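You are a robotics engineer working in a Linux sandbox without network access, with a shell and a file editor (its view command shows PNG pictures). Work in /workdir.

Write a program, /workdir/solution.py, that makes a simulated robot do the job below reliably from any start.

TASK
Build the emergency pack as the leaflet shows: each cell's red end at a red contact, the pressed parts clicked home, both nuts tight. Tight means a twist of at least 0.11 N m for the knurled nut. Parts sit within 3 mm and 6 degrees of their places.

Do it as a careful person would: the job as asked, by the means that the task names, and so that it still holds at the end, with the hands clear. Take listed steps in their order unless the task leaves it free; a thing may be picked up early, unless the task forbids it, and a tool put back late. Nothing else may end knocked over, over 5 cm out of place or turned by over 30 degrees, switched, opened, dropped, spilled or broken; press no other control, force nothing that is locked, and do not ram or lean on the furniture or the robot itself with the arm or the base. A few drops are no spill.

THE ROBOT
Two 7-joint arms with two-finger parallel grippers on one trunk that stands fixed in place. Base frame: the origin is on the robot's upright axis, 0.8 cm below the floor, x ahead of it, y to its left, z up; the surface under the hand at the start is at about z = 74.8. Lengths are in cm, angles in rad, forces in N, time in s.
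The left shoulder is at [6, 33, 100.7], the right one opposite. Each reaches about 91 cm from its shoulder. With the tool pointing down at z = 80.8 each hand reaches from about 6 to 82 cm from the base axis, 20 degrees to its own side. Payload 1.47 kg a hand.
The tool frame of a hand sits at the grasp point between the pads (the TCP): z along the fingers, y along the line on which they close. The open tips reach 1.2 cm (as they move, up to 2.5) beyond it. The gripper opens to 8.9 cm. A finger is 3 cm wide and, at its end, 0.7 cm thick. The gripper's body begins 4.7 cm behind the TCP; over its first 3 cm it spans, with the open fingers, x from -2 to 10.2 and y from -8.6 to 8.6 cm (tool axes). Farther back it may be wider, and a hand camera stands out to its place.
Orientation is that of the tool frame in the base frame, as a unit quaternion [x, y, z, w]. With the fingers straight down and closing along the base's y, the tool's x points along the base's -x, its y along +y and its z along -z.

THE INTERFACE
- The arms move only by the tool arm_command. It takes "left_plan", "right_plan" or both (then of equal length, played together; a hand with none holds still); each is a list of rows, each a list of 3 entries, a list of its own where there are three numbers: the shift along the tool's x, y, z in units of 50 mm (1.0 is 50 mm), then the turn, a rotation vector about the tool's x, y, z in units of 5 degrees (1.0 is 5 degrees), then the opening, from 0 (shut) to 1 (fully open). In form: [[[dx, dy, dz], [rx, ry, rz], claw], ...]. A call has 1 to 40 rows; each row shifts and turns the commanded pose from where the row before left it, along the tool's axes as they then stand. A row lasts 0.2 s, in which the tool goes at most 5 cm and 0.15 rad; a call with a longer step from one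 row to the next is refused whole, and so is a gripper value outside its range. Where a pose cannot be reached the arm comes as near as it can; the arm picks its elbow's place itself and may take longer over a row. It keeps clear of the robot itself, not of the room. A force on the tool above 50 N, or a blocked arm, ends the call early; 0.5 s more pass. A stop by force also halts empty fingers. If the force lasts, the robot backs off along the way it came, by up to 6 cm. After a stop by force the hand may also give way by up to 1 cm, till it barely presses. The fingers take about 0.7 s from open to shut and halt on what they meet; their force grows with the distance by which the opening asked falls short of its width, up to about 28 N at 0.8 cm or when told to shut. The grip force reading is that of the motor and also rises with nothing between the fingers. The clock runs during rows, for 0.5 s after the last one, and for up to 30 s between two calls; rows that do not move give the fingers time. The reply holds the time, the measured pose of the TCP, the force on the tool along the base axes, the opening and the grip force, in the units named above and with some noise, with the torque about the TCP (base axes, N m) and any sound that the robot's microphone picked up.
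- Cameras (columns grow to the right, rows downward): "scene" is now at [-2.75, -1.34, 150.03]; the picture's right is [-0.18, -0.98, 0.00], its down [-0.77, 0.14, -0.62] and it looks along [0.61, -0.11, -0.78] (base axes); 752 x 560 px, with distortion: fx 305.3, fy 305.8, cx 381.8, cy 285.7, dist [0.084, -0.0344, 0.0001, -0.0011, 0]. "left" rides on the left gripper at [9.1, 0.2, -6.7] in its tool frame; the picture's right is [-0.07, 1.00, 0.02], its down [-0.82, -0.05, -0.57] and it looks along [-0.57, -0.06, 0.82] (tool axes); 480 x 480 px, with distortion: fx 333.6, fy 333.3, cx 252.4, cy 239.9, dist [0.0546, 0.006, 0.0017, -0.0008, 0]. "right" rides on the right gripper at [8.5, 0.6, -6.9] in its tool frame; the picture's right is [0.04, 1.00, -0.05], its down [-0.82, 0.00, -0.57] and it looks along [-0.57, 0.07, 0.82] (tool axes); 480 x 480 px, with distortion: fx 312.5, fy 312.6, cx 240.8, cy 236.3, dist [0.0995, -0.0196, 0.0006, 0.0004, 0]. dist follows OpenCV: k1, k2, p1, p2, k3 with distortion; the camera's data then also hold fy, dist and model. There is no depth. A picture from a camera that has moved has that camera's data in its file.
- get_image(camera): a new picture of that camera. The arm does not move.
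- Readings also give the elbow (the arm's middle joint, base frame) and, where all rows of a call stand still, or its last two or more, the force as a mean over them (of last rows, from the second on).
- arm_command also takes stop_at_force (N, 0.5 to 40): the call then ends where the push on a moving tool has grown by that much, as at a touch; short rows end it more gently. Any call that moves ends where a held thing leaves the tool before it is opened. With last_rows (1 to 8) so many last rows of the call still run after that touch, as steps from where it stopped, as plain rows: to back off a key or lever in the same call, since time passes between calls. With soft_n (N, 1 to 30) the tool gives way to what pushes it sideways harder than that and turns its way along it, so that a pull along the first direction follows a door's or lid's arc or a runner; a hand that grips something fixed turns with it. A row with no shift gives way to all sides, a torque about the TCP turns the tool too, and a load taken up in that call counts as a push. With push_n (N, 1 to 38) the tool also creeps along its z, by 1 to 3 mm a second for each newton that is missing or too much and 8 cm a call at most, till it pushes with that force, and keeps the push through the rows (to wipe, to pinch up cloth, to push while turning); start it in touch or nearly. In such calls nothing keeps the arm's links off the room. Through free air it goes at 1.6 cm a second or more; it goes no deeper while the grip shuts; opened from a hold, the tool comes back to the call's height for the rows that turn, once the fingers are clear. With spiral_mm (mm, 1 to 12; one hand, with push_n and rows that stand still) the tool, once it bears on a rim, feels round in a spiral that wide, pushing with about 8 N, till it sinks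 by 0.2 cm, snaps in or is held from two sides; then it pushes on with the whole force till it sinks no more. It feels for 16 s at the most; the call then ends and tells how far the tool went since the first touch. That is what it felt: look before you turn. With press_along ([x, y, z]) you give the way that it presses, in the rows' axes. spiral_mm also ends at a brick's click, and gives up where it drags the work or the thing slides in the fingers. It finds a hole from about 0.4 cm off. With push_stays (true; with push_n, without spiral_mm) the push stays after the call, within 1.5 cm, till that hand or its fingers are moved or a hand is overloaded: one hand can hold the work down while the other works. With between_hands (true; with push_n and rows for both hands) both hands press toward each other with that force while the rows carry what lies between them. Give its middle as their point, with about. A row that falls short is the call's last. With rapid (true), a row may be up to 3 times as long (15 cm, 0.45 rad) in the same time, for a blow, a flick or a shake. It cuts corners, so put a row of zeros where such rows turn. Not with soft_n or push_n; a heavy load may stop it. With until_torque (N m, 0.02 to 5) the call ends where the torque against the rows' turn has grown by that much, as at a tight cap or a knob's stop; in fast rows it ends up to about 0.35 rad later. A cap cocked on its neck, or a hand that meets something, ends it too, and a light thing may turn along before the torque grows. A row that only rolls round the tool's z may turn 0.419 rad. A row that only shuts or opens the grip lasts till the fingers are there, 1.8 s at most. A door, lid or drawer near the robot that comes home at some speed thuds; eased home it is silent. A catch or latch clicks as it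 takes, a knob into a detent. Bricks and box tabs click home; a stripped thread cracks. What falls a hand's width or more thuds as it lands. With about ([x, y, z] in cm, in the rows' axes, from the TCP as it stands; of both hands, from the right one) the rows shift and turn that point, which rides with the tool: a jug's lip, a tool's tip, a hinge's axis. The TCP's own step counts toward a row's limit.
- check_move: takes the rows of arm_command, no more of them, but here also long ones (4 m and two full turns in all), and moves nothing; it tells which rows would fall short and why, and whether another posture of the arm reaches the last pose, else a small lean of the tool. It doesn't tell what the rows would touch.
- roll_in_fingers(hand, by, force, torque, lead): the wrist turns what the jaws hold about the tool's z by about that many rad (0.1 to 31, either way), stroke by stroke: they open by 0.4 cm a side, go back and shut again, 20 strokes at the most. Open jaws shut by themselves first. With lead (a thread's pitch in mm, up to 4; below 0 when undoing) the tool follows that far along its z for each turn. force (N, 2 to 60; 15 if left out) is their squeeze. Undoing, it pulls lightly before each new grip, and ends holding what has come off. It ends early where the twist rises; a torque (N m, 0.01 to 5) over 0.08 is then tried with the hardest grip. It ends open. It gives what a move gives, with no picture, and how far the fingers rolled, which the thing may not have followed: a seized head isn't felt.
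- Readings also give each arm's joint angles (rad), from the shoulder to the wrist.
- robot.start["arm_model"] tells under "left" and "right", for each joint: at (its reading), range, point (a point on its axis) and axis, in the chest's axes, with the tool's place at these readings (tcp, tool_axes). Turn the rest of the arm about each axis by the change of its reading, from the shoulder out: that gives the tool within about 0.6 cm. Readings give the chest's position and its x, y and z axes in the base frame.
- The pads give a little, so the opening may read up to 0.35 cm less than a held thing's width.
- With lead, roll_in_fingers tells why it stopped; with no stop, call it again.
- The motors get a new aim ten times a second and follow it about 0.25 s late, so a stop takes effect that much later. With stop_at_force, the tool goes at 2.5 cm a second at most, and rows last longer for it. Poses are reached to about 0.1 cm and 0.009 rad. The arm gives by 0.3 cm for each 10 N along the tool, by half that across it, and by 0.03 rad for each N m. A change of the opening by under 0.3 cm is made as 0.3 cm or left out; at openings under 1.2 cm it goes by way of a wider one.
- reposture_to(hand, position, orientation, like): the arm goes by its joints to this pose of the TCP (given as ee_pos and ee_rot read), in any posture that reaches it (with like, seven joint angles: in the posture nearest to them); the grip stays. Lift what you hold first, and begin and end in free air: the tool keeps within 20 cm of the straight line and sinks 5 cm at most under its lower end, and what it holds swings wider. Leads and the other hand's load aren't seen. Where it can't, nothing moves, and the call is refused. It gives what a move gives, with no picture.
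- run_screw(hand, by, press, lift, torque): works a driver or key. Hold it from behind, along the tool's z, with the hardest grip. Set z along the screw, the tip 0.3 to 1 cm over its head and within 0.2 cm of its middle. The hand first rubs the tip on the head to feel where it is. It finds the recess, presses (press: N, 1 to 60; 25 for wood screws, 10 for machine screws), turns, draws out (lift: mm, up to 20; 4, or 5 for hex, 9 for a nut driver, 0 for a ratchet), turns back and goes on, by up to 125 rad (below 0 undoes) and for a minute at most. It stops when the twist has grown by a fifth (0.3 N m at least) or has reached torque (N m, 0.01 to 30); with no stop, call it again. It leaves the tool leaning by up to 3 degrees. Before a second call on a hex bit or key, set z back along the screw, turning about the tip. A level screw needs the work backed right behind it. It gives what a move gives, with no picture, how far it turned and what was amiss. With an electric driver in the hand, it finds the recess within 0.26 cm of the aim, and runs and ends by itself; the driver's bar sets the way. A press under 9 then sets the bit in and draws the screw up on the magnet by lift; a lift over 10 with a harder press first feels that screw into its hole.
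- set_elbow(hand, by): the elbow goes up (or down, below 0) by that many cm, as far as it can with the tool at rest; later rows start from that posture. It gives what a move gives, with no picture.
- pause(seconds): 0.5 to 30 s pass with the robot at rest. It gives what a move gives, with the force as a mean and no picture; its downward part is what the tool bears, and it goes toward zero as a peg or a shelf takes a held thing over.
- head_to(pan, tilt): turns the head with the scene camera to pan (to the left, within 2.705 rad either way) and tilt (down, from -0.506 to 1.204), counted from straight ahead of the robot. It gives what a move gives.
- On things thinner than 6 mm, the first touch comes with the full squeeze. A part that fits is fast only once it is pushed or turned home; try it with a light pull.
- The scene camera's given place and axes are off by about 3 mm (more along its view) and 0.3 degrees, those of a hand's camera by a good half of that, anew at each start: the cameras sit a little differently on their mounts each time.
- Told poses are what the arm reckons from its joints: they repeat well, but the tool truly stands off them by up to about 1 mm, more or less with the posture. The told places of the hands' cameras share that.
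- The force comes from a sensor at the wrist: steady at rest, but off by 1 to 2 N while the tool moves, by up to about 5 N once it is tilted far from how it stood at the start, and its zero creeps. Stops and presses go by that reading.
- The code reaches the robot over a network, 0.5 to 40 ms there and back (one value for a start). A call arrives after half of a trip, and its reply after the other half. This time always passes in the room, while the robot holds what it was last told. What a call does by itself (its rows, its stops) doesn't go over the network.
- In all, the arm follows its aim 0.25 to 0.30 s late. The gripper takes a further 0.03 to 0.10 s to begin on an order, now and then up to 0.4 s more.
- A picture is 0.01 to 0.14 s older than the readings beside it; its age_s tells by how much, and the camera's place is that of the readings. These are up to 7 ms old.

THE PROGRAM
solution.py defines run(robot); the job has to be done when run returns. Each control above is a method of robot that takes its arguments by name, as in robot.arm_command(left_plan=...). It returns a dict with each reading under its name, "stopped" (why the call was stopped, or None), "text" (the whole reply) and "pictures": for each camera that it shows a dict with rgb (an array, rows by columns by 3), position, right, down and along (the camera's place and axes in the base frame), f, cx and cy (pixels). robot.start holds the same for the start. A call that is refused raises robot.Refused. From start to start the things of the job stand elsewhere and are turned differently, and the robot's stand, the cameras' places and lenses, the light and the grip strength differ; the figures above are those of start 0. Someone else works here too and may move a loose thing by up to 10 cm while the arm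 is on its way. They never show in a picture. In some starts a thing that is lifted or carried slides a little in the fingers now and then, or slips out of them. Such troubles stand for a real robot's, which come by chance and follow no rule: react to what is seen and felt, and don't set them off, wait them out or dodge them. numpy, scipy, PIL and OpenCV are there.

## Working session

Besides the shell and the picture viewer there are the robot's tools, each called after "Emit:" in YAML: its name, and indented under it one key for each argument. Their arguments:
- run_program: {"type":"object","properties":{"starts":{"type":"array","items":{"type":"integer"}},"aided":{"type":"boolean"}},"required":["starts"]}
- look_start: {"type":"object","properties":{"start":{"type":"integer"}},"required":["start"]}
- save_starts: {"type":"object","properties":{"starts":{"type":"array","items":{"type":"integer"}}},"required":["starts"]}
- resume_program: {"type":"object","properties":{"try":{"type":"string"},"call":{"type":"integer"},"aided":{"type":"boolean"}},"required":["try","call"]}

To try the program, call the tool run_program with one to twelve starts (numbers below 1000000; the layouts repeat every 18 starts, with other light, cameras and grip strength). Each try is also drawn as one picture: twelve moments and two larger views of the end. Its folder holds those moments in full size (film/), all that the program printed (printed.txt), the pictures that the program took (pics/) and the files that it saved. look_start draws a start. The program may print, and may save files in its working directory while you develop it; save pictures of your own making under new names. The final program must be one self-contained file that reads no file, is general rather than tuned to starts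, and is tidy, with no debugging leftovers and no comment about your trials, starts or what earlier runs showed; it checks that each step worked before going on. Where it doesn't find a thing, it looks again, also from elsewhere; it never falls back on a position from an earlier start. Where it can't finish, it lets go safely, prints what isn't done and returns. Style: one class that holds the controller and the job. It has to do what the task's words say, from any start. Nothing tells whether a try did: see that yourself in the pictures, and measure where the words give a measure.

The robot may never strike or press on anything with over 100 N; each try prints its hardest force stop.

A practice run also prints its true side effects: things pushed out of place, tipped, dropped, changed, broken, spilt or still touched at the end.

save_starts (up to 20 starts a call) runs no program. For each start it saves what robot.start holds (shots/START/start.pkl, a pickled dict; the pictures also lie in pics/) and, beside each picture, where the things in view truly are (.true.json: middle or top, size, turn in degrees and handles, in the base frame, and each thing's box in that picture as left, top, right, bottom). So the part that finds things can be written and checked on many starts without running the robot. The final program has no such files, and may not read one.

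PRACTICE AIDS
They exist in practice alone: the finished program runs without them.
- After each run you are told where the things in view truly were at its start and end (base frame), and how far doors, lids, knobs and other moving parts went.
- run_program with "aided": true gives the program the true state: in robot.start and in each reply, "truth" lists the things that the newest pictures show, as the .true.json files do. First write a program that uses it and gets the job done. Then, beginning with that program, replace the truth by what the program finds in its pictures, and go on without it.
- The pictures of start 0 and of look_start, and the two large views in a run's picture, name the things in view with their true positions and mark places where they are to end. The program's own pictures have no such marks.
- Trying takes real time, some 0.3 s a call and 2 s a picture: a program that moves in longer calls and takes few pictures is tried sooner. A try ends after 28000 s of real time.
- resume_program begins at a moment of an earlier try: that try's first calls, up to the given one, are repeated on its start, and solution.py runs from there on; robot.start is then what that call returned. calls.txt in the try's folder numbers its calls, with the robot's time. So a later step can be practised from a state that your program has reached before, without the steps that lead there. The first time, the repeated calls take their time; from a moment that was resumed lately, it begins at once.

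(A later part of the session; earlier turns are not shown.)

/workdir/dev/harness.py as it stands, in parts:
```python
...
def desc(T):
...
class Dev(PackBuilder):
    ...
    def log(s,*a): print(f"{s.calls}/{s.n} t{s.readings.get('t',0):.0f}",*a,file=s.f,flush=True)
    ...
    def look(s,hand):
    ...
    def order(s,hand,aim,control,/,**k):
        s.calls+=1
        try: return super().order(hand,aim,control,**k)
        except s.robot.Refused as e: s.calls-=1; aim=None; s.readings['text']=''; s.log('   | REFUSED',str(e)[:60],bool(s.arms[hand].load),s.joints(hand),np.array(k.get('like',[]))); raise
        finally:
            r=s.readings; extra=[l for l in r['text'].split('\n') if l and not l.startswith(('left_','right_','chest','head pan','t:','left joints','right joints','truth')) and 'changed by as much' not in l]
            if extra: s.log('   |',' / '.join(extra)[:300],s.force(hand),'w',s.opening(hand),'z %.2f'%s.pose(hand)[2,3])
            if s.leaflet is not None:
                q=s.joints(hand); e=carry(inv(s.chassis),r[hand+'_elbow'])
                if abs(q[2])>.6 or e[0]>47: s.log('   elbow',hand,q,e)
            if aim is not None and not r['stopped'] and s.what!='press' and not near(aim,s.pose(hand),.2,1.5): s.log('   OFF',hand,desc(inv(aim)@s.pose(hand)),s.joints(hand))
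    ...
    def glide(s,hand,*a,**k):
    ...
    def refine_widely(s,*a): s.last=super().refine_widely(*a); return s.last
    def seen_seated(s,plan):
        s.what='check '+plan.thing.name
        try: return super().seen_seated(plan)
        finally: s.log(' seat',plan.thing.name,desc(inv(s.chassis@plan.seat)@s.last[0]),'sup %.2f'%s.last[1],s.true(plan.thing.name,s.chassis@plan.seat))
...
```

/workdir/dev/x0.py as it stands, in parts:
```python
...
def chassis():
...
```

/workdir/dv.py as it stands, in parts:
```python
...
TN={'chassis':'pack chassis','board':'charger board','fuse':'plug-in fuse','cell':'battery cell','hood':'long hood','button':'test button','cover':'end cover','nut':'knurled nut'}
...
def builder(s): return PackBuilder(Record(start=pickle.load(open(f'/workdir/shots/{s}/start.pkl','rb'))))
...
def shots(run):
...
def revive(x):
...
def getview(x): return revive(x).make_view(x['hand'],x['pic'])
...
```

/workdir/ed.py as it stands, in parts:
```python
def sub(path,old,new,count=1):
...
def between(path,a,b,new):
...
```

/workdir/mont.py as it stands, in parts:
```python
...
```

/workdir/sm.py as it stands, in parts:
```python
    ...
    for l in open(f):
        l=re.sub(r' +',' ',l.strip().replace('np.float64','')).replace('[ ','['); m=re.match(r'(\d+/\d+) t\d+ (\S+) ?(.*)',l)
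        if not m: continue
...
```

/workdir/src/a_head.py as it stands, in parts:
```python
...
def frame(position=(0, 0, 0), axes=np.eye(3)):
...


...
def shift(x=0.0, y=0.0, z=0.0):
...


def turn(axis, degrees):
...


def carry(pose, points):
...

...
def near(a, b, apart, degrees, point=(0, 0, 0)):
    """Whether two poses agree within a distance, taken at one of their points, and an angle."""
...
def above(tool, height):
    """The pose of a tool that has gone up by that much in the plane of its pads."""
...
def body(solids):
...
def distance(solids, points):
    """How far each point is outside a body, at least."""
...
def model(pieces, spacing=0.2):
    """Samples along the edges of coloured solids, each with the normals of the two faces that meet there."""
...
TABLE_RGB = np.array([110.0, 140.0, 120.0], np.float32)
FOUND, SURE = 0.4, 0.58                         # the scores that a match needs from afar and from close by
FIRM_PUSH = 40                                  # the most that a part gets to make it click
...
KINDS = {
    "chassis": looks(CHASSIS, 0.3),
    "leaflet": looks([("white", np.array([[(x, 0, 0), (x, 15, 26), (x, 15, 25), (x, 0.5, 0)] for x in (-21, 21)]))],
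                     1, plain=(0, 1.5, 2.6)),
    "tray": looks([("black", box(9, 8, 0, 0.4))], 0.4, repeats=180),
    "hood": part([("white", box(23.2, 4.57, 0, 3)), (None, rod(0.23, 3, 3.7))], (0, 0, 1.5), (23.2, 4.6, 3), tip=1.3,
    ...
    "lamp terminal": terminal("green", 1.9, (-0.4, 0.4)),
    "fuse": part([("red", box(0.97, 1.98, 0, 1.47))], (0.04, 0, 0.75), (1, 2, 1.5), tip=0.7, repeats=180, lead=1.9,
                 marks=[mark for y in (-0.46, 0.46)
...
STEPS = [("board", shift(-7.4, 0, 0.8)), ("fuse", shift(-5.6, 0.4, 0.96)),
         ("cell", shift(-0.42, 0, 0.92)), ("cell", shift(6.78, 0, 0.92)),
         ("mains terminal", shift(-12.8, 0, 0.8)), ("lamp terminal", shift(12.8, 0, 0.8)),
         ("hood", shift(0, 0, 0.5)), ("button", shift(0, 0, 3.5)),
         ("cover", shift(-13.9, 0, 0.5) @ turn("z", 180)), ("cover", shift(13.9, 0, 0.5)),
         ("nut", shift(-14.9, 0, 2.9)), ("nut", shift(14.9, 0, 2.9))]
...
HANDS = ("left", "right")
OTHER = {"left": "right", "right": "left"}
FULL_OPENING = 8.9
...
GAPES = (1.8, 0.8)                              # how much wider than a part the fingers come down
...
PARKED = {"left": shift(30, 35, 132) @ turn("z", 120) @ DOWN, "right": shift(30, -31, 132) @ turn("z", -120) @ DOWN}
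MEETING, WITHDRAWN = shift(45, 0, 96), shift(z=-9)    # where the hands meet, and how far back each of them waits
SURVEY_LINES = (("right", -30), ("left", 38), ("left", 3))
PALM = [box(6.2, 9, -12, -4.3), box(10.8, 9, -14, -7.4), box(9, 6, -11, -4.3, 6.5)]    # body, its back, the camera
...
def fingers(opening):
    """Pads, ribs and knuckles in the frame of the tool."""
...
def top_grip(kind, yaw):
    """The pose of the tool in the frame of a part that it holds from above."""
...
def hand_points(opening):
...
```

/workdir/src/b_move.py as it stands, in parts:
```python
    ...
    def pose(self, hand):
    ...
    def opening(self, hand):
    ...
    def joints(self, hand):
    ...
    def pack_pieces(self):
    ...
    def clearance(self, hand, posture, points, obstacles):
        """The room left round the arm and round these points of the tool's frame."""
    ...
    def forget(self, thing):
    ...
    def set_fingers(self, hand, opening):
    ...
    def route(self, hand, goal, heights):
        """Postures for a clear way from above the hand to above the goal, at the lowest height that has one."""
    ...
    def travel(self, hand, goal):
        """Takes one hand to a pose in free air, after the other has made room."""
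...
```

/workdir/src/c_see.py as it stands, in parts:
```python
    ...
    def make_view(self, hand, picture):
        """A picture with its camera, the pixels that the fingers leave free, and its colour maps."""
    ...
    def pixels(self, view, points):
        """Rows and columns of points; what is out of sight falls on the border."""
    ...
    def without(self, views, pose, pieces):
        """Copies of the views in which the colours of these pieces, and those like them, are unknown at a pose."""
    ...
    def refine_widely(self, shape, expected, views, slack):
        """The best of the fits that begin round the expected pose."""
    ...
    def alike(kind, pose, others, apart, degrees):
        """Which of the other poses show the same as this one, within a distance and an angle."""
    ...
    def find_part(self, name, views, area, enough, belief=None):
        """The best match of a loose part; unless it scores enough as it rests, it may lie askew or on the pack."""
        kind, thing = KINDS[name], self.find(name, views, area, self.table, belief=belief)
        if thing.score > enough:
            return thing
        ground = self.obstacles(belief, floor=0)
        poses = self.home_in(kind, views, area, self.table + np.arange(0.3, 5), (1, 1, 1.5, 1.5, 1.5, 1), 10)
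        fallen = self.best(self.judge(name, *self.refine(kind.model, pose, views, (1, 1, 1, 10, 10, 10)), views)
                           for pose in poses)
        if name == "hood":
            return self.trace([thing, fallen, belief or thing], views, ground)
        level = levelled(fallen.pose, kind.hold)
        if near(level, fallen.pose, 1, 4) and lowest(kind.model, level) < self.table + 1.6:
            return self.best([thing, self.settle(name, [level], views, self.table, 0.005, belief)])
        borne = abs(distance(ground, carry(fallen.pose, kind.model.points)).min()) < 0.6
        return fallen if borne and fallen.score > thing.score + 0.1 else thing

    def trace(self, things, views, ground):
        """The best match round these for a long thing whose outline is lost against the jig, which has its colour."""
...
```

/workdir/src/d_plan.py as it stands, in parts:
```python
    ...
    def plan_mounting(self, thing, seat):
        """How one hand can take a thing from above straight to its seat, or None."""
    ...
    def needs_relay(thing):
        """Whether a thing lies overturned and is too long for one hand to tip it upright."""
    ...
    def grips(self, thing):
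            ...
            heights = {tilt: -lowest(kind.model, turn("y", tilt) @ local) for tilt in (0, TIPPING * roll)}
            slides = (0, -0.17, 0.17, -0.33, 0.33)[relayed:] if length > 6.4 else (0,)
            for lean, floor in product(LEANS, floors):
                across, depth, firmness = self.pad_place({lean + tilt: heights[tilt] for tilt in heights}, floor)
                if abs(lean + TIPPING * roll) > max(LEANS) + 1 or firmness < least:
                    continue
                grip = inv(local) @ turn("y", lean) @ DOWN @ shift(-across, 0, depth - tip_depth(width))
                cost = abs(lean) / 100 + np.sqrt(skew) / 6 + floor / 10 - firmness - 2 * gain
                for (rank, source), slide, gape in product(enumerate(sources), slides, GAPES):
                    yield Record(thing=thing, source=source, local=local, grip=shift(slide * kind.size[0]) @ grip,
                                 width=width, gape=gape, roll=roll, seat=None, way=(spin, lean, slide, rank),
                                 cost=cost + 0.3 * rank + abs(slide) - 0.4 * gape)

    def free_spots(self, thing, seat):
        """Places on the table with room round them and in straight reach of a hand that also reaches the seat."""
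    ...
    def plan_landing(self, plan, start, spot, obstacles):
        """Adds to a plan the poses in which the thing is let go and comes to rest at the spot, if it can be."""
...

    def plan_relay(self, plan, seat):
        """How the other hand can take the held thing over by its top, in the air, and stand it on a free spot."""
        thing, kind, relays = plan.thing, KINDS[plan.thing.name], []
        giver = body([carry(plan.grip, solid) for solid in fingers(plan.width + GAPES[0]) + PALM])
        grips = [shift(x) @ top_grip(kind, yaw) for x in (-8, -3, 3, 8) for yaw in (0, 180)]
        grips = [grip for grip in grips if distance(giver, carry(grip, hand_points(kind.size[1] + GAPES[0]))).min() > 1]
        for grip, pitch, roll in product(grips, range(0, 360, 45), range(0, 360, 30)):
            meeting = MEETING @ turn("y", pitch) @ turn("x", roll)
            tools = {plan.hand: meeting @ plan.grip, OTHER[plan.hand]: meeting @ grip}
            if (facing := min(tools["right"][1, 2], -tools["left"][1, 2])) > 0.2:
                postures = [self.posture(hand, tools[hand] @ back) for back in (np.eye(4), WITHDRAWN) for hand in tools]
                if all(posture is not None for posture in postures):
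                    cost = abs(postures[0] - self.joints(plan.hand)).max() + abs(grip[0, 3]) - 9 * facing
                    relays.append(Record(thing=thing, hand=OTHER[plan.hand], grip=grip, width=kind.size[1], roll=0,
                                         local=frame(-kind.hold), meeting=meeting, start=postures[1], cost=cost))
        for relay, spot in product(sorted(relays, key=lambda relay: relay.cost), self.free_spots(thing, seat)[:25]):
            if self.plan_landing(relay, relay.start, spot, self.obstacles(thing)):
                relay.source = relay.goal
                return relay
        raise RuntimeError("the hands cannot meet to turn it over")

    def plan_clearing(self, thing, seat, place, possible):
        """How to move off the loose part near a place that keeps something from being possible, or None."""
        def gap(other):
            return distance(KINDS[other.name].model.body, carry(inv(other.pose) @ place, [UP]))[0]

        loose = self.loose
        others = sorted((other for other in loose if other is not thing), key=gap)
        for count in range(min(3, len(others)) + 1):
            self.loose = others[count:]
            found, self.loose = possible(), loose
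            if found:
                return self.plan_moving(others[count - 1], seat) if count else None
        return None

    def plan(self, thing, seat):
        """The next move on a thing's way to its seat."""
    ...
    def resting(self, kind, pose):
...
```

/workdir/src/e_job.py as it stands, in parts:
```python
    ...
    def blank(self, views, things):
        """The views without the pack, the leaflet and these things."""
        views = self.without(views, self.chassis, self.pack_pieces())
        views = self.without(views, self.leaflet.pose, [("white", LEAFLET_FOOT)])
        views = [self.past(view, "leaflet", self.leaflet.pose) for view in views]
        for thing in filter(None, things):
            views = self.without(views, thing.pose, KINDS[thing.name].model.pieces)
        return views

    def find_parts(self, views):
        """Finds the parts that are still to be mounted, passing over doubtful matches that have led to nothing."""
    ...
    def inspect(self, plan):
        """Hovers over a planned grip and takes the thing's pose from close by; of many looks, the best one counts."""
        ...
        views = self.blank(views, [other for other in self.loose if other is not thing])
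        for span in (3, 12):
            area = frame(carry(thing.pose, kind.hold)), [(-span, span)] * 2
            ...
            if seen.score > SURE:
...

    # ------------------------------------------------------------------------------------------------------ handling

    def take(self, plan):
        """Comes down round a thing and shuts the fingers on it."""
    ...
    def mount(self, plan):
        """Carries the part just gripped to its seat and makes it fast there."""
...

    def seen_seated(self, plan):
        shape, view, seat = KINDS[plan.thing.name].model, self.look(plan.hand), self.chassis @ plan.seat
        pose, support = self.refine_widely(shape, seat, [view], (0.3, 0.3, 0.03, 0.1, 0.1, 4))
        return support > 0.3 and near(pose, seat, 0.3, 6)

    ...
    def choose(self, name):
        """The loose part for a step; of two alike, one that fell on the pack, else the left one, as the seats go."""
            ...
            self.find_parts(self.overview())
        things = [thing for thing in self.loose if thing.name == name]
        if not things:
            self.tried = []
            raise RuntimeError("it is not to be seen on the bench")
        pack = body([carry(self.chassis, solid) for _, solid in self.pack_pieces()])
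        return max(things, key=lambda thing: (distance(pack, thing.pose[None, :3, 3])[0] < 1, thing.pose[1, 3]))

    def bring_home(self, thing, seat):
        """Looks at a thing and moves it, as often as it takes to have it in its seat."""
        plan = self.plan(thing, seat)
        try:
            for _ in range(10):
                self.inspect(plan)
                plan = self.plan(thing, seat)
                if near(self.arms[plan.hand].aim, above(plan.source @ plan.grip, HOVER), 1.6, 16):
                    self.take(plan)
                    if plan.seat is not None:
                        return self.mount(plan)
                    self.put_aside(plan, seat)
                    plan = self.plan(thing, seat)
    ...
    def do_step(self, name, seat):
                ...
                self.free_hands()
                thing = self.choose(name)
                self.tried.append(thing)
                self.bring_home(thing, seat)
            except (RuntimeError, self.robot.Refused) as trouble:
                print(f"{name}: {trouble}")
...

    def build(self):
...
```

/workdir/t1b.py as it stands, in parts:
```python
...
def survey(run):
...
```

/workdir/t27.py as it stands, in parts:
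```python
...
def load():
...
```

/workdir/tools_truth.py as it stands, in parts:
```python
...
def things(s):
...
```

View /workdir/v/a.png

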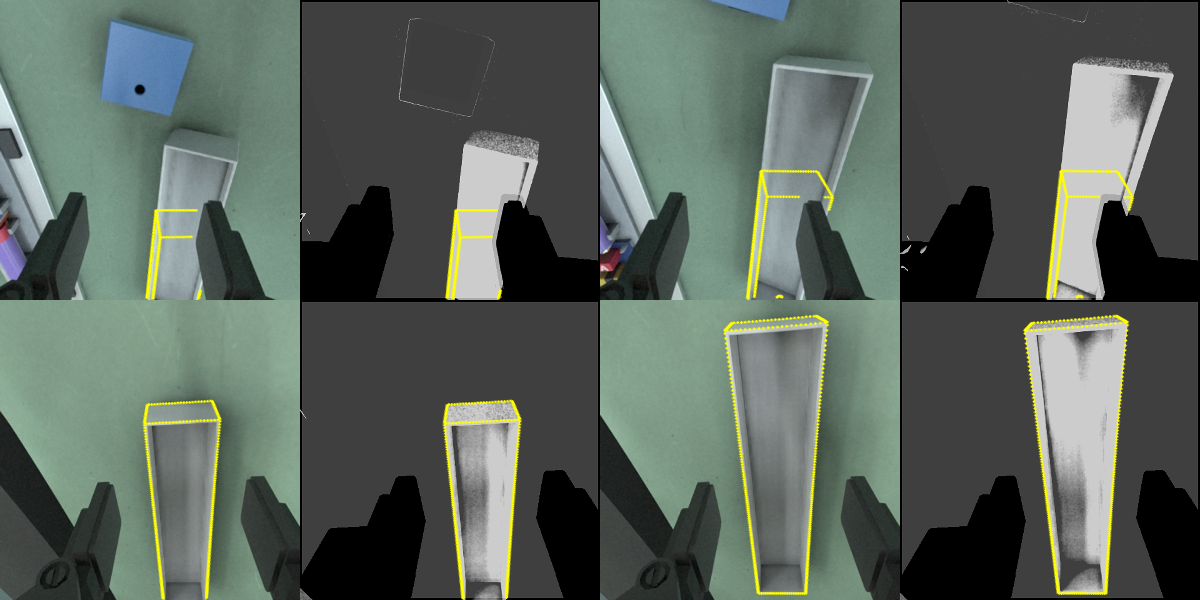

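```bash
cd /workdir && export OMP_NUM_THREADS=1; cp -r src src_028; sed -i 's/s\.trace/s.forces/g' dev/harness.py; python3 - <<'E'
from ed import *
sub('a_head.py','(1, 2, 1.5), tip=0.7, repeats=180, lead=1.9','(1, 2, 1.5), tip=0.95, repeats=180, lead=1.9')
sub('a_head.py','FOUND, SURE = 0.4, 0.58                         # the scores that a match needs from afar and from close by',
 'FOUND, SURE, CLEAR = 0.4, 0.58, 0.8             # the scores that a match needs from afar, close by, and to end a search')
sub('a_head.py','''MEETING, WITHDRAWN = shift(45, 0, 96), shift(z=-9)    # where the hands meet, and how far back each of them waits
''','''MEETINGS = [shift(45, 0, height) @ turn("y", pitch) @ turn("x", roll)    # where a thing may pass from hand to hand
            for height, pitch, roll in product((96, 108), range(0, 360, 45), range(0, 360, 15))]
WITHDRAWN = shift(z=-9)
''')
between('d_plan.py','    def plan_relay','    def plan_clearing','''    def can_approach(self, hand, tool, thing):
        """Whether there is a clear way between where a hand is parked and a grip on a thing in the air."""
        there, back = self.posture(hand, tool), self.posture(hand, tool @ WITHDRAWN)
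        if there is None or back is None or abs(there - back).max() > 0.8:
            return False
        points, obstacles = hand_points(FULL_OPENING)[::2], self.obstacles(floor=3.2)
        return (self.clearance(hand, there, points, self.obstacles(thing, floor=3.2)) > 2
                and all(self.clearance(hand, posture, points, obstacles) > 2
                        for posture in np.linspace(back, self.posture(hand, PARKED[hand]), 25)))

    def plan_relay(self, plan, seat):
        """How the other hand can take the held thing over by its top, in the air, and stand it on a free spot."""
        thing, kind, hand, relays = plan.thing, KINDS[plan.thing.name], OTHER[plan.hand], []
        giver = body([carry(plan.grip, solid) for solid in fingers(plan.width + GAPES[0]) + PALM])
        grips = [shift(x) @ top_grip(kind, yaw) for x in (-8, -3, 3, 8) for yaw in (0, 180)]
        grips = [grip for grip in grips if distance(giver, carry(grip, hand_points(kind.size[1] + GAPES[0]))).min() > 1]
        for grip, meeting in product(grips, MEETINGS):
            tools = {plan.hand: meeting @ plan.grip, hand: meeting @ grip}
            facing = min(tools["right"][1, 2], -tools["left"][1, 2])
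            if facing > 0.2 and (posture := self.posture(plan.hand, tools[plan.hand])) is not None:
                cost = abs(posture - self.joints(plan.hand)).max() + abs(grip[0, 3]) - 9 * facing
                relays.append(Record(thing=thing, hand=hand, grip=grip, width=kind.size[1], roll=0, meeting=meeting,
                                     local=frame(-kind.hold), cost=cost))
        spots, obstacles = self.free_spots(thing, seat)[:25], self.obstacles(thing)
        for relay in sorted(relays, key=lambda relay: relay.cost):
            thing.pose = relay.meeting
            if all(self.can_approach(side.hand, relay.meeting @ side.grip, thing) for side in (relay, plan)):
                start = self.posture(hand, relay.meeting @ relay.grip)
                if any(self.plan_landing(relay, start, spot, obstacles) for spot in spots):
                    relay.source = relay.goal
                    return relay
        raise RuntimeError("the hands cannot meet to turn it over")

''')
sub('e_job.py','''        """The views without the pack, the leaflet and these things."""
        views = self.without(views, self.chassis, self.pack_pieces())
''','''        """The views without the pack, the leaflet and these things; a terminal may have fallen on its own header."""
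        name, _ = STEPS[len(self.mounted)]
        spared = [colour for colour, _ in KINDS[name].model.pieces if name.endswith("terminal")]
        views = self.without(views, self.chassis, [piece for piece in self.pack_pieces() if piece[0] not in spared])
''')
between('e_job.py','        for span in (3, 12):','    # ------------------------------------------------------------------------------------------------------ handling','''        place = frame(carry(thing.pose, kind.hold))
        seen = self.find_part(thing.name, views, (place, [(-3, 3)] * 2), CLEAR, belief=thing)
        if seen.score < CLEAR:
            further = self.find_part(thing.name, views, (place, [(-12, 12)] * 2), CLEAR, belief=thing)
            if seen.score < SURE or further.score > seen.score + 0.1:
                seen = further
        if seen.score < SURE:
            self.forget(thing)
            raise RuntimeError("it is not where it was seen")
        moved = norm(carry(seen.pose - thing.pose, kind.model.middle)) > 0.7
        if moved or thing.close_looks < 2 or seen.merit > thing.merit:
            thing.pose, thing.score, thing.merit = seen.pose, seen.score, seen.merit
        thing.close_looks += 1

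''')
sub('c_see.py','''            return self.trace([thing, fallen, belief or thing], views, ground)
''','''            traced = self.trace([thing, fallen, belief or thing], views, ground)
            traced.pose = thing.pose if self.alike(kind, thing.pose, traced.pose, 0.3, 3) else traced.pose
            return traced
''')
E
cat > t30.py <<'E'
from t27 import *
K=KINDS['hood']; seat=STEPS[6][1]; b=load(); base=list(b.loose); b.tried=[]; b.failed=[]
def rest(x,y,yaw,roll): return b.resting(K,shift(x,y)@turn('z',yaw)@turn('x',roll)@frame(-K.hold))
rng=np.random.default_rng(int(sys.argv[1]))
P=[]
while len(P)<14:
    T=rest(*carry(b.chassis,(rng.uniform(-5,5),rng.choice((-1,1))*rng.uniform(7,16),0))[:2],rng.choice((-90,90))+rng.normal()*12,rng.choice((90,-90,162,-162,90,-90)))
    if distance(b.obstacles(floor=-9),carry(T,K.model.points)).min()>0: P.append(T)
for T in P:
    for h in HANDS: b.arms[h].aim=PARKED[h]; b.readings[h+'_joint angles']=b.posture(h,PARKED[h]); b.arms[h].load=None; b.readings[h+'_gripper_width']=4.6
    th=Record(name='hood',pose=T,score=1,merit=1,close_looks=0); b.loose=base+[th]; t0=time.time()
    try:
        p=b.plan(th,seat); print(desc(T),p.thing.name,p.hand,np.array(p.way),p.gape,'%.0fs'%(time.time()-t0),end=' ')
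        if p.thing is th and b.needs_relay(th):
            a=b.arms[p.hand]; a.aim=above(p.source@p.grip,5); b.readings[p.hand+'_joint angles']=b.posture(p.hand,a.aim); a.load=p
            r=b.plan_relay(p,seat); q=b.posture(r.hand,r.meeting@r.grip); print('|',r.meeting[2,3],r.grip[0,3],'z',(r.meeting@p.grip)[:3,2],(r.meeting@r.grip)[:3,2],len(b.route(p.hand,r.meeting@p.grip,(11,15,21,29))),end=' ')
            a=b.arms[r.hand]; a.aim=r.meeting@r.grip; a.load=r; b.readings[r.hand+'_joint angles']=q; print(len(b.route(r.hand,above(r.goal@r.grip,5),(11,15,21,29))),'%.0fs'%(time.time()-t0),end='')
        print(flush=True)
    except RuntimeError as e: print(desc(T),'FAIL',e,flush=True)
    b.loose=base
E
timeout 550 python3 t30.py 0 > /tmp/a.txt 2>&1 & timeout 550 python3 t30.py 1 > /tmp/b.txt 2>&1; wait; cat /tmp/a.txt /tmp/b.txt
```

```text
(66.70,-3.13,75.81 yaw -88.7 tilt 90) hood right [ 0.    0.   -0.17  0.  ] 1.8 0s | 96.0 3.0 z [-0.71  0.71 -0.  ] [-0.71 -0.71  0.  ] 4 4 1s
(71.80,-5.63,75.81 yaw 81.6 tilt 90) hood right [ 0.    0.   -0.17  0.  ] 1.8 0s | 108.0 3.0 z [-0.71  0.71 -0.  ] [-0.71 -0.71 -0.  ] 2 4 1s
(50.75,-3.92,75.81 yaw -93.8 tilt 90) hood right [ 0.    0.   -0.17  0.  ] 1.8 0s | 108.0 3.0 z [-0.71  0.71 -0.  ] [-0.71 -0.71  0.  ] 2 4 1s
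(72.91,-3.13,77.11 yaw 81.1 tilt 162) hood right [ 0.    0.   -0.17  0.  ] 1.8 0s | 108.0 3.0 z [-0.  1.  0.] [-0. -1.  0.] 2 2 2s
(74.81,-2.05,75.81 yaw 107.9 tilt 90) hood left [ 0.   22.    0.17  0.  ] 1.8 0s | 108.0 -3.0 z [-0.66 -0.66  0.37] [-0.71  0.71 -0.  ] 4 2 1s
(72.71,0.03,77.11 yaw 93.2 tilt 162) hood left [ 0.    0.   -0.17  0.  ] 1.8 0s | 108.0 3.0 z [-0. -1.  0.] [-0.  1. -0.] 2 2 2s
(71.47,-4.39,75.81 yaw 97.9 tilt 90) hood right [ 0.    0.   -0.17  0.  ] 1.8 0s | 96.0 3.0 z [ 0.5   0.71 -0.5 ] [ 0.5  -0.71 -0.5 ] 2 2 1s
(73.36,0.13,75.81 yaw -81.6 tilt 90) hood left [ 0.    0.   -0.17  0.  ] 1.8 0s | 96.0 3.0 z [ 0.5  -0.71 -0.5 ] [ 0.5   0.71 -0.5 ] 2 2 1s
(75.29,-2.04,75.81 yaw -71.0 tilt 90) hood left [  0.   -10.    -0.17   0.  ] 1.8 0s | 96.0 3.0 z [ 0.17 -0.85 -0.49] [-0.    0.5  -0.87] 2 2 1s
(69.23,-0.31,77.11 yaw 98.2 tilt 162) hood left [ 0.   10.    0.17  1.  ] 1.8 0s | 108.0 -3.0 z [ 0.   -0.98  0.17] [-0.  1. -0.] 2 4 2s
(76.83,-6.67,77.11 yaw -89.4 tilt 162) hood right [180.   -22.     0.17   2.  ] 1.8 0s | 108.0 -3.0 z [0.   0.93 0.37] [ 0. -1. -0.] 2 2 2s
(77.66,-3.44,75.81 yaw -74.5 tilt 90) hood left [  0.   -22.    -0.17   0.  ] 1.8 0s | 108.0 3.0 z [-0.66 -0.66 -0.37] [-0.71  0.71  0.  ] 2 2 1s
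(70.66,-6.25,75.81 yaw 91.9 tilt 90) hood right [ 0.    0.   -0.17  0.  ] 1.8 0s | 96.0 3.0 z [ 0.5   0.71 -0.5 ] [ 0.5  -0.71 -0.5 ] 2 2 1s
(53.23,-4.79,75.81 yaw -84.0 tilt 90) hood right [ 0.    0.   -0.17  0.  ] 1.8 0s | 108.0 3.0 z [ 0.5   0.71 -0.5 ] [ 0.5  -0.71 -0.5 ] 2 2 1s
(72.21,3.07,77.11 yaw 81.2 tilt 162) hood left [ 0.    0.   -0.17  0.  ] 1.8 0s | 108.0 3.0 z [-0. -1.  0.] [-0.  1. -0.] 2 2 2s
(70.41,0.33,75.81 yaw 86.5 tilt 90) hood left [ 0.   10.    0.17  0.  ] 1.8 0s | 96.0 -3.0 z [-0.7  -0.7   0.17] [-0.71  0.71 -0.  ] 4 4 1s
(75.04,1.21,77.11 yaw -93.3 tilt 162) hood right [ 0.   45.    0.17  1.  ] 1.8 0s | 96.0 -3.0 z [ 0.37  0.68 -0.63] [ 0.18 -0.97  0.18] 2 4 3s
(75.06,0.54,75.81 yaw -91.5 tilt 90) hood right [ 0.   34.    0.17  0.  ] 1.8 0s | 108.0 -3.0 z [-0.69  0.72  0.1 ] [-0.61 -0.5  -0.61] 2 2 1s
(71.50,2.86,77.11 yaw 92.0 tilt 162) hood left [ 0.    0.   -0.17  0.  ] 1.8 0s | 108.0 3.0 z [-0. -1.  0.] [-0.  1. -0.] 2 2 2s
(74.63,-5.55,75.81 yaw 78.7 tilt 90) hood right [ 0.    0.   -0.17  0.  ] 1.8 0s | 96.0 3.0 z [ 0.5   0.71 -0.5 ] [ 0.5  -0.71 -0.5 ] 2 2 1s
(75.06,-1.87,77.11 yaw 83.9 tilt 162) hood right [  0.   -10.    -0.17   2.  ] 1.8 0s | 108.0 3.0 z [0.   0.98 0.17] [-0. -1.  0.] 2 2 2s
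(76.39,-3.33,75.81 yaw 98.8 tilt 90) hood left [ 0.   22.    0.17  0.  ] 1.8 0s | 108.0 -3.0 z [ 0.37 -0.66 -0.66] [-0.    0.71 -0.71] 2 2 1s
(68.80,-1.53,75.81 yaw 93.3 tilt 90) hood right [ 0.    0.   -0.17  0.  ] 1.8 0s | 96.0 3.0 z [-0.71  0.71 -0.  ] [-0.71 -0.71 -0.  ] 4 4 1s
(49.80,-3.77,75.81 yaw 84.4 tilt 90) hood right [ 0.    0.   -0.17  0.  ] 1.8 0s | 108.0 3.0 z [-0.71  0.71 -0.  ] [-0.71 -0.71 -0.  ] 2 4 1s
(75.05,-5.16,75.81 yaw 104.7 tilt 90) hood left [ 0.   22.    0.17  0.  ] 1.8 0s | 108.0 -3.0 z [-0.66 -0.66  0.37] [-0.71  0.71 -0.  ] 4 4 1s
(73.59,-5.65,77.11 yaw -87.0 tilt 162) hood right [0.   0.   0.17 2.  ] 1.8 0s | 108.0 -3.0 z [-0.  1. -0.] [-0. -1. -0.] 2 2 2s
(73.77,-5.78,75.81 yaw -95.3 tilt 90) hood right [ 0.   10.    0.17  0.  ] 1.8 0s | 96.0 -3.0 z [-0.7   0.7   0.17] [-0.71 -0.71 -0.  ] 4 4 1s
(71.19,0.45,75.81 yaw 75.7 tilt 90) hood left [0.   0.   0.17 0.  ] 1.8 0s (71.19,0.45,75.81 yaw 75.7 tilt 90) FAIL the hands cannot meet to turn it over
```

```bash
cd /workdir && export OMP_NUM_THREADS=1; cat > t32.py <<'E'
# relay feasibility for all giver grips
from t27 import *
K=KINDS['hood']; seat=STEPS[6][1]; b=load(); base=list(b.loose); b.tried=[]; b.failed=[]
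def rest(x,y,yaw,roll): return b.resting(K,shift(x,y)@turn('z',yaw)@turn('x',roll)@frame(-K.hold))
hand=sys.argv[1]
for roll in (90,162):
    th=Record(name='hood',pose=rest(50,0,90,roll),score=1,merit=1,close_looks=0); seen=set(); out=[]
    for g in list(b.grips(th)):
        if g.way in seen or abs(g.way[2])>.2 or g.way[1] not in (0,22,-22,45,-45) or g.way[3]==1: continue
        seen.add(g.way); p=Record(**vars(g),hand=hand); b.loose=base+[th]; b.readings[hand+'_joint angles']=b.posture(hand,PARKED[hand])
        try: r=b.plan_relay(p,seat); out.append(f"{np.array(g.way)}{r.meeting[0,3]:.0f}/{r.meeting[2,3]:.0f}:{(r.meeting@p.grip)[0,2]:.1f}".replace(' ',''))
        except RuntimeError: out.append(f'{np.array(g.way)}FAIL'.replace(' ',''))
    print(hand,roll,*out,flush=True)
E
timeout 550 python3 t32.py left > /tmp/a.txt 2>&1 & timeout 550 python3 t32.py right > /tmp/b.txt 2>&1; wait; cat /tmp/a.txt /tmp/b.txt; python3 -c "
from dv import *
b=builder(0); print(b.arms['left'].limits)"
```

```text
left 90 [0.0.-0.170.]45/96:-0.7 [0.0.0.170.]FAIL [0.22.-0.170.]45/108:-0.7 [0.22.0.170.]45/108:-0.7 [0.-22.-0.170.]45/108:-0.7 [0.-22.0.170.]FAIL [0.45.-0.170.]45/108:-0.9 [0.45.0.170.]45/108:-0.2 [0.-45.-0.170.]45/96:-0.5 [0.-45.0.170.]FAIL [180.0.-0.170.]FAIL [180.0.0.170.]45/96:-0.5 [180.22.-0.170.]45/96:-0.2 [180.22.0.170.]45/96:-0.2 [180.-22.-0.170.]FAIL [180.-22.0.170.]45/108:0.2 [180.45.-0.170.]45/96:0.2 [180.45.0.170.]45/96:0.1 [180.-45.-0.170.]FAIL [180.-45.0.170.]45/108:-0.2
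left 162 [0.0.-0.170.]45/108:-0.0 [0.0.0.170.]45/108:0.0 [0.0.-0.172.]45/108:-0.0 [0.0.0.172.]45/108:0.0 [0.22.-0.170.]45/108:0.1 [0.22.0.170.]45/108:0.3 [0.22.-0.172.]45/108:0.1 [0.22.0.172.]45/108:0.3 [0.-22.-0.170.]45/108:-0.3 [0.-22.0.170.]45/108:-0.3 [0.-22.-0.172.]45/108:-0.3 [0.-22.0.172.]45/108:-0.3 [0.45.-0.170.]45/108:0.5 [0.45.0.170.]45/108:0.5 [0.45.-0.172.]45/108:0.5 [0.45.0.172.]45/108:0.5 [0.-45.-0.170.]45/96:-0.5 [0.-45.0.170.]45/108:-0.5 [0.-45.-0.172.]45/96:-0.5 [0.-45.0.172.]45/108:-0.5 [180.0.-0.170.]45/108:-0.0 [180.0.0.170.]45/108:0.0 [180.0.-0.172.]45/108:-0.0 [180.0.0.172.]45/108:0.0 [180.22.-0.170.]45/108:0.3 [180.22.0.170.]45/108:0.1 [180.22.-0.172.]45/108:0.3 [180.22.0.172.]45/108:0.1 [180.-22.-0.170.]45/108:-0.3 [180.-22.0.170.]45/108:-0.3 [180.-22.-0.172.]45/108:-0.3 [180.-22.0.172.]45/108:-0.3 [180.45.-0.170.]45/108:0.5 [180.45.0.170.]45/108:0.5 [180.45.-0.172.]45/108:0.5 [180.45.0.172.]45/108:0.5 [180.-45.-0.170.]45/108:-0.5 [180.-45.0.170.]45/96:-0.5 [180.-45.-0.172.]45/108:-0.5 [180.-45.0.172.]45/96:-0.5
right 90 [0.0.-0.170.]45/96:-0.5 [0.0.0.170.]FAIL [0.22.-0.170.]45/96:-0.2 [0.22.0.170.]45/96:-0.2 [0.-22.-0.170.]45/96:-0.7 [0.-22.0.170.]FAIL [0.45.-0.170.]45/96:0.1 [0.45.0.170.]45/96:0.2 [0.-45.-0.170.]45/108:-0.2 [0.-45.0.170.]FAIL [180.0.-0.170.]FAIL [180.0.0.170.]45/108:-0.7 [180.22.-0.170.]45/108:-0.7 [180.22.0.170.]45/108:-0.7 [180.-22.-0.170.]FAIL [180.-22.0.170.]45/108:-0.7 [180.45.-0.170.]45/108:-0.2 [180.45.0.170.]45/108:-0.9 [180.-45.-0.170.]FAIL [180.-45.0.170.]45/96:-0.5
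right 162 [0.0.-0.170.]45/108:0.0 [0.0.0.170.]45/108:-0.0 [0.0.-0.172.]45/108:0.0 [0.0.0.172.]45/108:-0.0 [0.22.-0.170.]45/96:-0.0 [0.22.0.170.]45/108:0.3 [0.22.-0.172.]45/96:-0.0 [0.22.0.172.]45/108:0.3 [0.-22.-0.170.]45/108:-0.3 [0.-22.0.170.]45/108:-0.3 [0.-22.-0.172.]45/108:-0.3 [0.-22.0.172.]45/108:-0.3 [0.45.-0.170.]45/108:0.5 [0.45.0.170.]45/108:0.5 [0.45.-0.172.]45/108:0.5 [0.45.0.172.]45/108:0.5 [0.-45.-0.170.]45/96:-0.5 [0.-45.0.170.]45/108:-0.5 [0.-45.-0.172.]45/96:-0.5 [0.-45.0.172.]45/108:-0.5 [180.0.-0.170.]45/108:0.0 [180.0.0.170.]45/108:-0.0 [180.0.-0.172.]45/108:0.0 [180.0.0.172.]45/108:-0.0 [180.22.-0.170.]45/108:0.3 [180.22.0.170.]45/96:0.0 [180.22.-0.172.]45/108:0.3 [180.22.0.172.]45/96:0.0 [180.-22.-0.170.]45/108:-0.3 [180.-22.0.170.]45/108:-0.3 [180.-22.-0.172.]45/108:-0.3 [180.-22.0.172.]45/108:-0.3 [180.45.-0.170.]45/108:0.5 [180.45.0.170.]45/108:0.5 [180.45.-0.172.]45/108:0.5 [180.45.0.172.]45/108:0.5 [180.-45.-0.170.]45/108:-0.5 [180.-45.0.170.]45/96:-0.5 [180.-45.-0.172.]45/108:-0.5 [180.-45.0.172.]45/96:-0.5
[[-3.05 -2.02 -3.05 -0.05 -3.05 -1.66 -3.05]
 [ 3.05  2.06  3.05  3.16  3.05  3.11  3.05]]
```

```bash
cd /workdir && export OMP_NUM_THREADS=1; python3 - <<'E'
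from ed import *
sub('d_plan.py','''                for (rank, source), slide, gape in product(enumerate(sources), slides, GAPES):
''','''                for (rank, source), slide, gape in product(enumerate(sources), slides, GAPES):
                    camera_in_way = relayed and level[2, 2] > -0.5 and slide * grip[0, 0] < 0
''')
sub('d_plan.py','cost=cost + 0.3 * rank + abs(slide) - 0.4 * gape)','cost=cost + 0.3 * rank + abs(slide) - 0.4 * gape + camera_in_way)')
E
cat > t33.py <<'E'
from dv import *
run=sys.argv[1]; S=shots(run)
for k in map(int,sys.argv[2:]):
    b=revive(S[k]); views=[]
    for x in S[k:k+6]: b.readings=x['state']['readings']; views.append(b.make_view(x['hand'],x['pic']))
    name=STEPS[len(b.mounted)][0]; t0=time.time(); b.find_parts(views); print(k,[(t.name[:5],round(t.score,2)) for t in b.loose],[desc(inv(b.chassis)@t.pose) for t in b.loose if t.name==name],[(carry(inv(b.chassis),t['centre']),t['tilt'],t['yaw']) for t in S[k+4]['truth'] if t['name']==TN.get(name,name)],'%.0fs'%(time.time()-t0))
E
python3 t33.py 028_start13 55 61 67 73 | sed 's/np.float64//g' & python3 - <<'E'
# what a bare header scores as a terminal
from t1b import *
for run in ('028_start0','028_start4','028_start8','023_start63'):
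    b,views=survey(run)
    for k,name in ((4,'mains terminal'),(5,'lamp terminal')):
        b.pack_pieces=lambda:CHASSIS; b.mounted=STEPS[:k]
        V=b.blank(views,[b.tray]+b.loose); f=b.find_part(name,V,(b.chassis,BENCH),SURE); print(run,name,'%.2f'%f.score,desc(inv(b.chassis)@f.pose))
E
wait
```

```text
028_start0 mains terminal 0.73 (-13.56,0.20,0.04 yaw -2.3 tilt 90)
028_start0 lamp terminal 0.66 (13.68,0.12,3.90 yaw 173.8 tilt 110)
028_start4 mains terminal 0.73 (-12.79,-0.12,0.87 yaw -0.8 tilt 180)
028_start4 lamp terminal 0.68 (12.77,-0.02,0.65 yaw -1.1 tilt 27)
028_start8 mains terminal 0.89 (-12.86,0.02,0.87 yaw -179.8 tilt 180)
028_start8 lamp terminal 0.59 (12.80,0.08,0.87 yaw -178.6 tilt 180)
023_start63 mains terminal 0.75 (-12.63,-0.12,0.87 yaw -179.3 tilt 180)
023_start63 lamp terminal 0.76 (12.98,-1.00,0.34 yaw -174.1 tilt 90)
55 [('hood', (0.83)), ('cover', (0.76)), ('cover', (0.62)), ('mains', (0.7)), ('butto', (0.95)), ('lamp ', (0.82)), ('nut', (0.9)), ('nut', (0.95))] ['(-12.76,0.01,1.84 yaw -177.5 tilt 90)'] [(array([-12.76,  -0.02,   1.69]), 0, 86.0)] 13s
61 [('hood', (0.79)), ('cover', (0.85)), ('cover', (0.69)), ('mains', (0.68)), ('butto', (0.95)), ('lamp ', (0.79)), ('nut', (0.92)), ('nut', (0.9))] ['(-13.51,0.87,1.84 yaw 89.1 tilt 90)'] [(array([-12.76,  -0.02,   1.69]), 0, 86.0)] 14s
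67 [('hood', (0.78)), ('cover', (0.8)), ('cover', (0.65)), ('mains', (0.66)), ('butto', (0.96)), ('lamp ', (0.83)), ('nut', (0.91)), ('nut', (0.91))] ['(-13.50,-0.62,1.84 yaw 88.4 tilt 90)'] [(array([-12.76,  -0.02,   1.69]), 0, 86.0)] 14s
73 [('hood', (0.94)), ('cover', (0.74)), ('cover', (0.69)), ('mains', (0.78)), ('butto', (0.95)), ('lamp ', (0.86)), ('nut', (0.93)), ('nut', (0.91))] ['(-12.84,0.06,0.90 yaw 1.2 tilt 0)'] [(array([-12.76,  -0.02,   1.69]), 0, 86.0)] 38s
```

```bash
cd /workdir && export OMP_NUM_THREADS=1; python3 - <<'E'
from ed import *
between('e_job.py','        """The views without the pack, the leaflet and these things;','        views = self.without(views, self.leaflet.pose','''        """The views without the pack, the leaflet and these things."""
        views = self.without(views, self.chassis, self.pack_pieces())
''')
E
grep -h " seat .*terminal" runs/02[0348]*/log.txt | grep -o "sup [0-9.]*" | cut -c5- | sort | tr '\n' ' '; python3 - <<'E'
from dv import *
import os
out={}
for run in [r for r in sorted(os.listdir('runs')) if r[:3] in('023','028')]:
    S=shots(run)
    for x in S:
        if not x['what'].startswith(('check','table')): continue
        b=revive(x); k=len(b.mounted)+(x['what']!='table'); V=None
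        for name,seat in STEPS[max(k,4):6]:
            T=b.chassis@seat@shift(z=.12); cam=np.array(x['pic']['position'])
            if norm(cam-T[:3,3])>21: continue
            V=V or getview(x)
            if not V.free[b.pixels(V,carry(T,KINDS[name].model.points))].all(): continue
            out.setdefault(name,[]).append(b.refine_widely(KINDS[name].model,T,[V],(.3,.3,.1,.1,.1,4))[1])
for n,v in out.items(): print(n,len(v),np.percentile(v,[0,50,90,100]))
E
```

```text
0.73 0.74 0.74 0.75 0.75 0.75 0.76 0.76 0.77 0.77 0.77 0.77 0.77 0.77 0.78 0.78 0.78 0.78 0.79 0.79 0.79 0.79 0.79 0.80 0.80 0.80 0.80 0.80 0.80 0.80 0.80 0.80 0.80 0.81 0.81 0.81 0.81 0.81 0.81 0.82 0.82 0.82 0.82 0.82 0.82 0.83 0.83 0.83 0.83 0.83 0.84 0.84 0.84 0.84 0.84 0.84 0.85 0.85 0.85 0.85 0.86 0.86 0.86 0.86 0.86 0.86 0.87 0.87 0.87 0.87 0.88 0.89 0.91 0.91 0.92 0.92 0.92 0.93 mains terminal 74 [0.32 0.48 0.58 0.68]
lamp terminal 60 [0.33 0.5  0.62 0.7 ]
```

```bash
cd /workdir && export OMP_NUM_THREADS=1; python3 - <<'E'
from ed import *
sub('e_job.py','''    def seen_seated(self, plan):
''','''    def seen_seated(self, plan, least_support=0.3):
''')
sub('e_job.py','return support > 0.3 and near(pose, seat, 0.3, 6)','return support > least_support and near(pose, seat, 0.3, 6)')
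sub('e_job.py','''        things = [thing for thing in self.loose if thing.name == name]
        if not things:
            self.tried = []
            raise RuntimeError("it is not to be seen on the bench")
        pack = body([carry(self.chassis, solid) for _, solid in self.pack_pieces()])
        return max(things, key=lambda thing: (distance(pack, thing.pose[None, :3, 3])[0] < 1, thing.pose[1, 3]))
''','''        pack = body([carry(self.chassis, solid) for _, solid in self.pack_pieces()])
        return max((thing for thing in self.loose if thing.name == name), default=None,
                   key=lambda thing: (distance(pack, thing.pose[None, :3, 3])[0] < 1, thing.pose[1, 3]))

    def search_seat(self, name, seat):
        """Looks for a lost part in its seat, where the pack may hide its colour, and mounts it from there."""
        plan = self.plan_mounting(Record(name=name, pose=self.chassis @ seat @ shift(z=0.1)), seat)
        if plan:
            self.set_fingers(plan.hand, plan.width + plan.gape)
            self.travel(plan.hand, above(plan.source @ plan.grip, HOVER))
        if not plan or not self.seen_seated(plan, 0.65):
            raise RuntimeError("it is not to be seen on the bench")
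        self.take(plan)
        self.mount(plan)
''')
sub('e_job.py','''                thing = self.choose(name)
                self.tried.append(thing)
                self.bring_home(thing, seat)
''','''                if thing := self.choose(name):
                    self.tried.append(thing)
                    self.bring_home(thing, seat)
                else:
                    self.tried = []
                    self.search_seat(name, seat)
''')
sub('/workdir/dev/harness.py','def seen_seated(s,plan):','def seen_seated(s,plan,*a):')
sub('/workdir/dev/harness.py','super().seen_seated(plan)','super().seen_seated(plan,*a)')
sub('/workdir/dev/harness.py',"'right joints','truth'))","'right joints','truth','hardest press','stops so far'))")
E
cat > dev/seat.py <<'E'
class SeatDrop(Drop):
    """also lets each part fall once straight over its seat"""
    done=-1
    def insert(s,plan):
        if s.done<len(s.mounted):
            s.done=len(s.mounted); hand=plan.hand; arm=s.arms[hand]; kind=KINDS[plan.thing.name]
            s.glide(hand,shift(z=kind.lead+s.rng.uniform(0,2))@s.chassis@plan.seat@plan.grip,step=.7)
            arm.load=None; s.set_fingers(hand,s.opening(hand)+1); s.forget(plan.thing)
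            s.glide(hand,shift(z=3)@arm.aim,still=5); s.what='dropped '+plan.thing.name; s.look(hand)
            s.log('SEATDROP',plan.thing.name,[(carry(inv(s.chassis@plan.seat),t['centre']),t['tilt']) for t in s.truth if t['name']==TN.get(plan.thing.name,plan.thing.name)])
            plan.hand=None
            raise RuntimeError('d')
        super().insert(plan)
    def do_step(s,name,seat): Dev.do_step(s,name,seat)
SALT,DROPS=0,2
def run(robot):
    import contextlib,traceback
    b=SeatDrop(robot)
    with contextlib.redirect_stdout(b.f):
        try: b.build()
        except Exception: traceback.print_exc(file=b.f)
    b.log('end',len(b.mounted),'real %.0f'%(time.time()-b.t0)); print(len(b.mounted))
E
./mk.sh harness hood seat
```

```text
1610 solution.py
```

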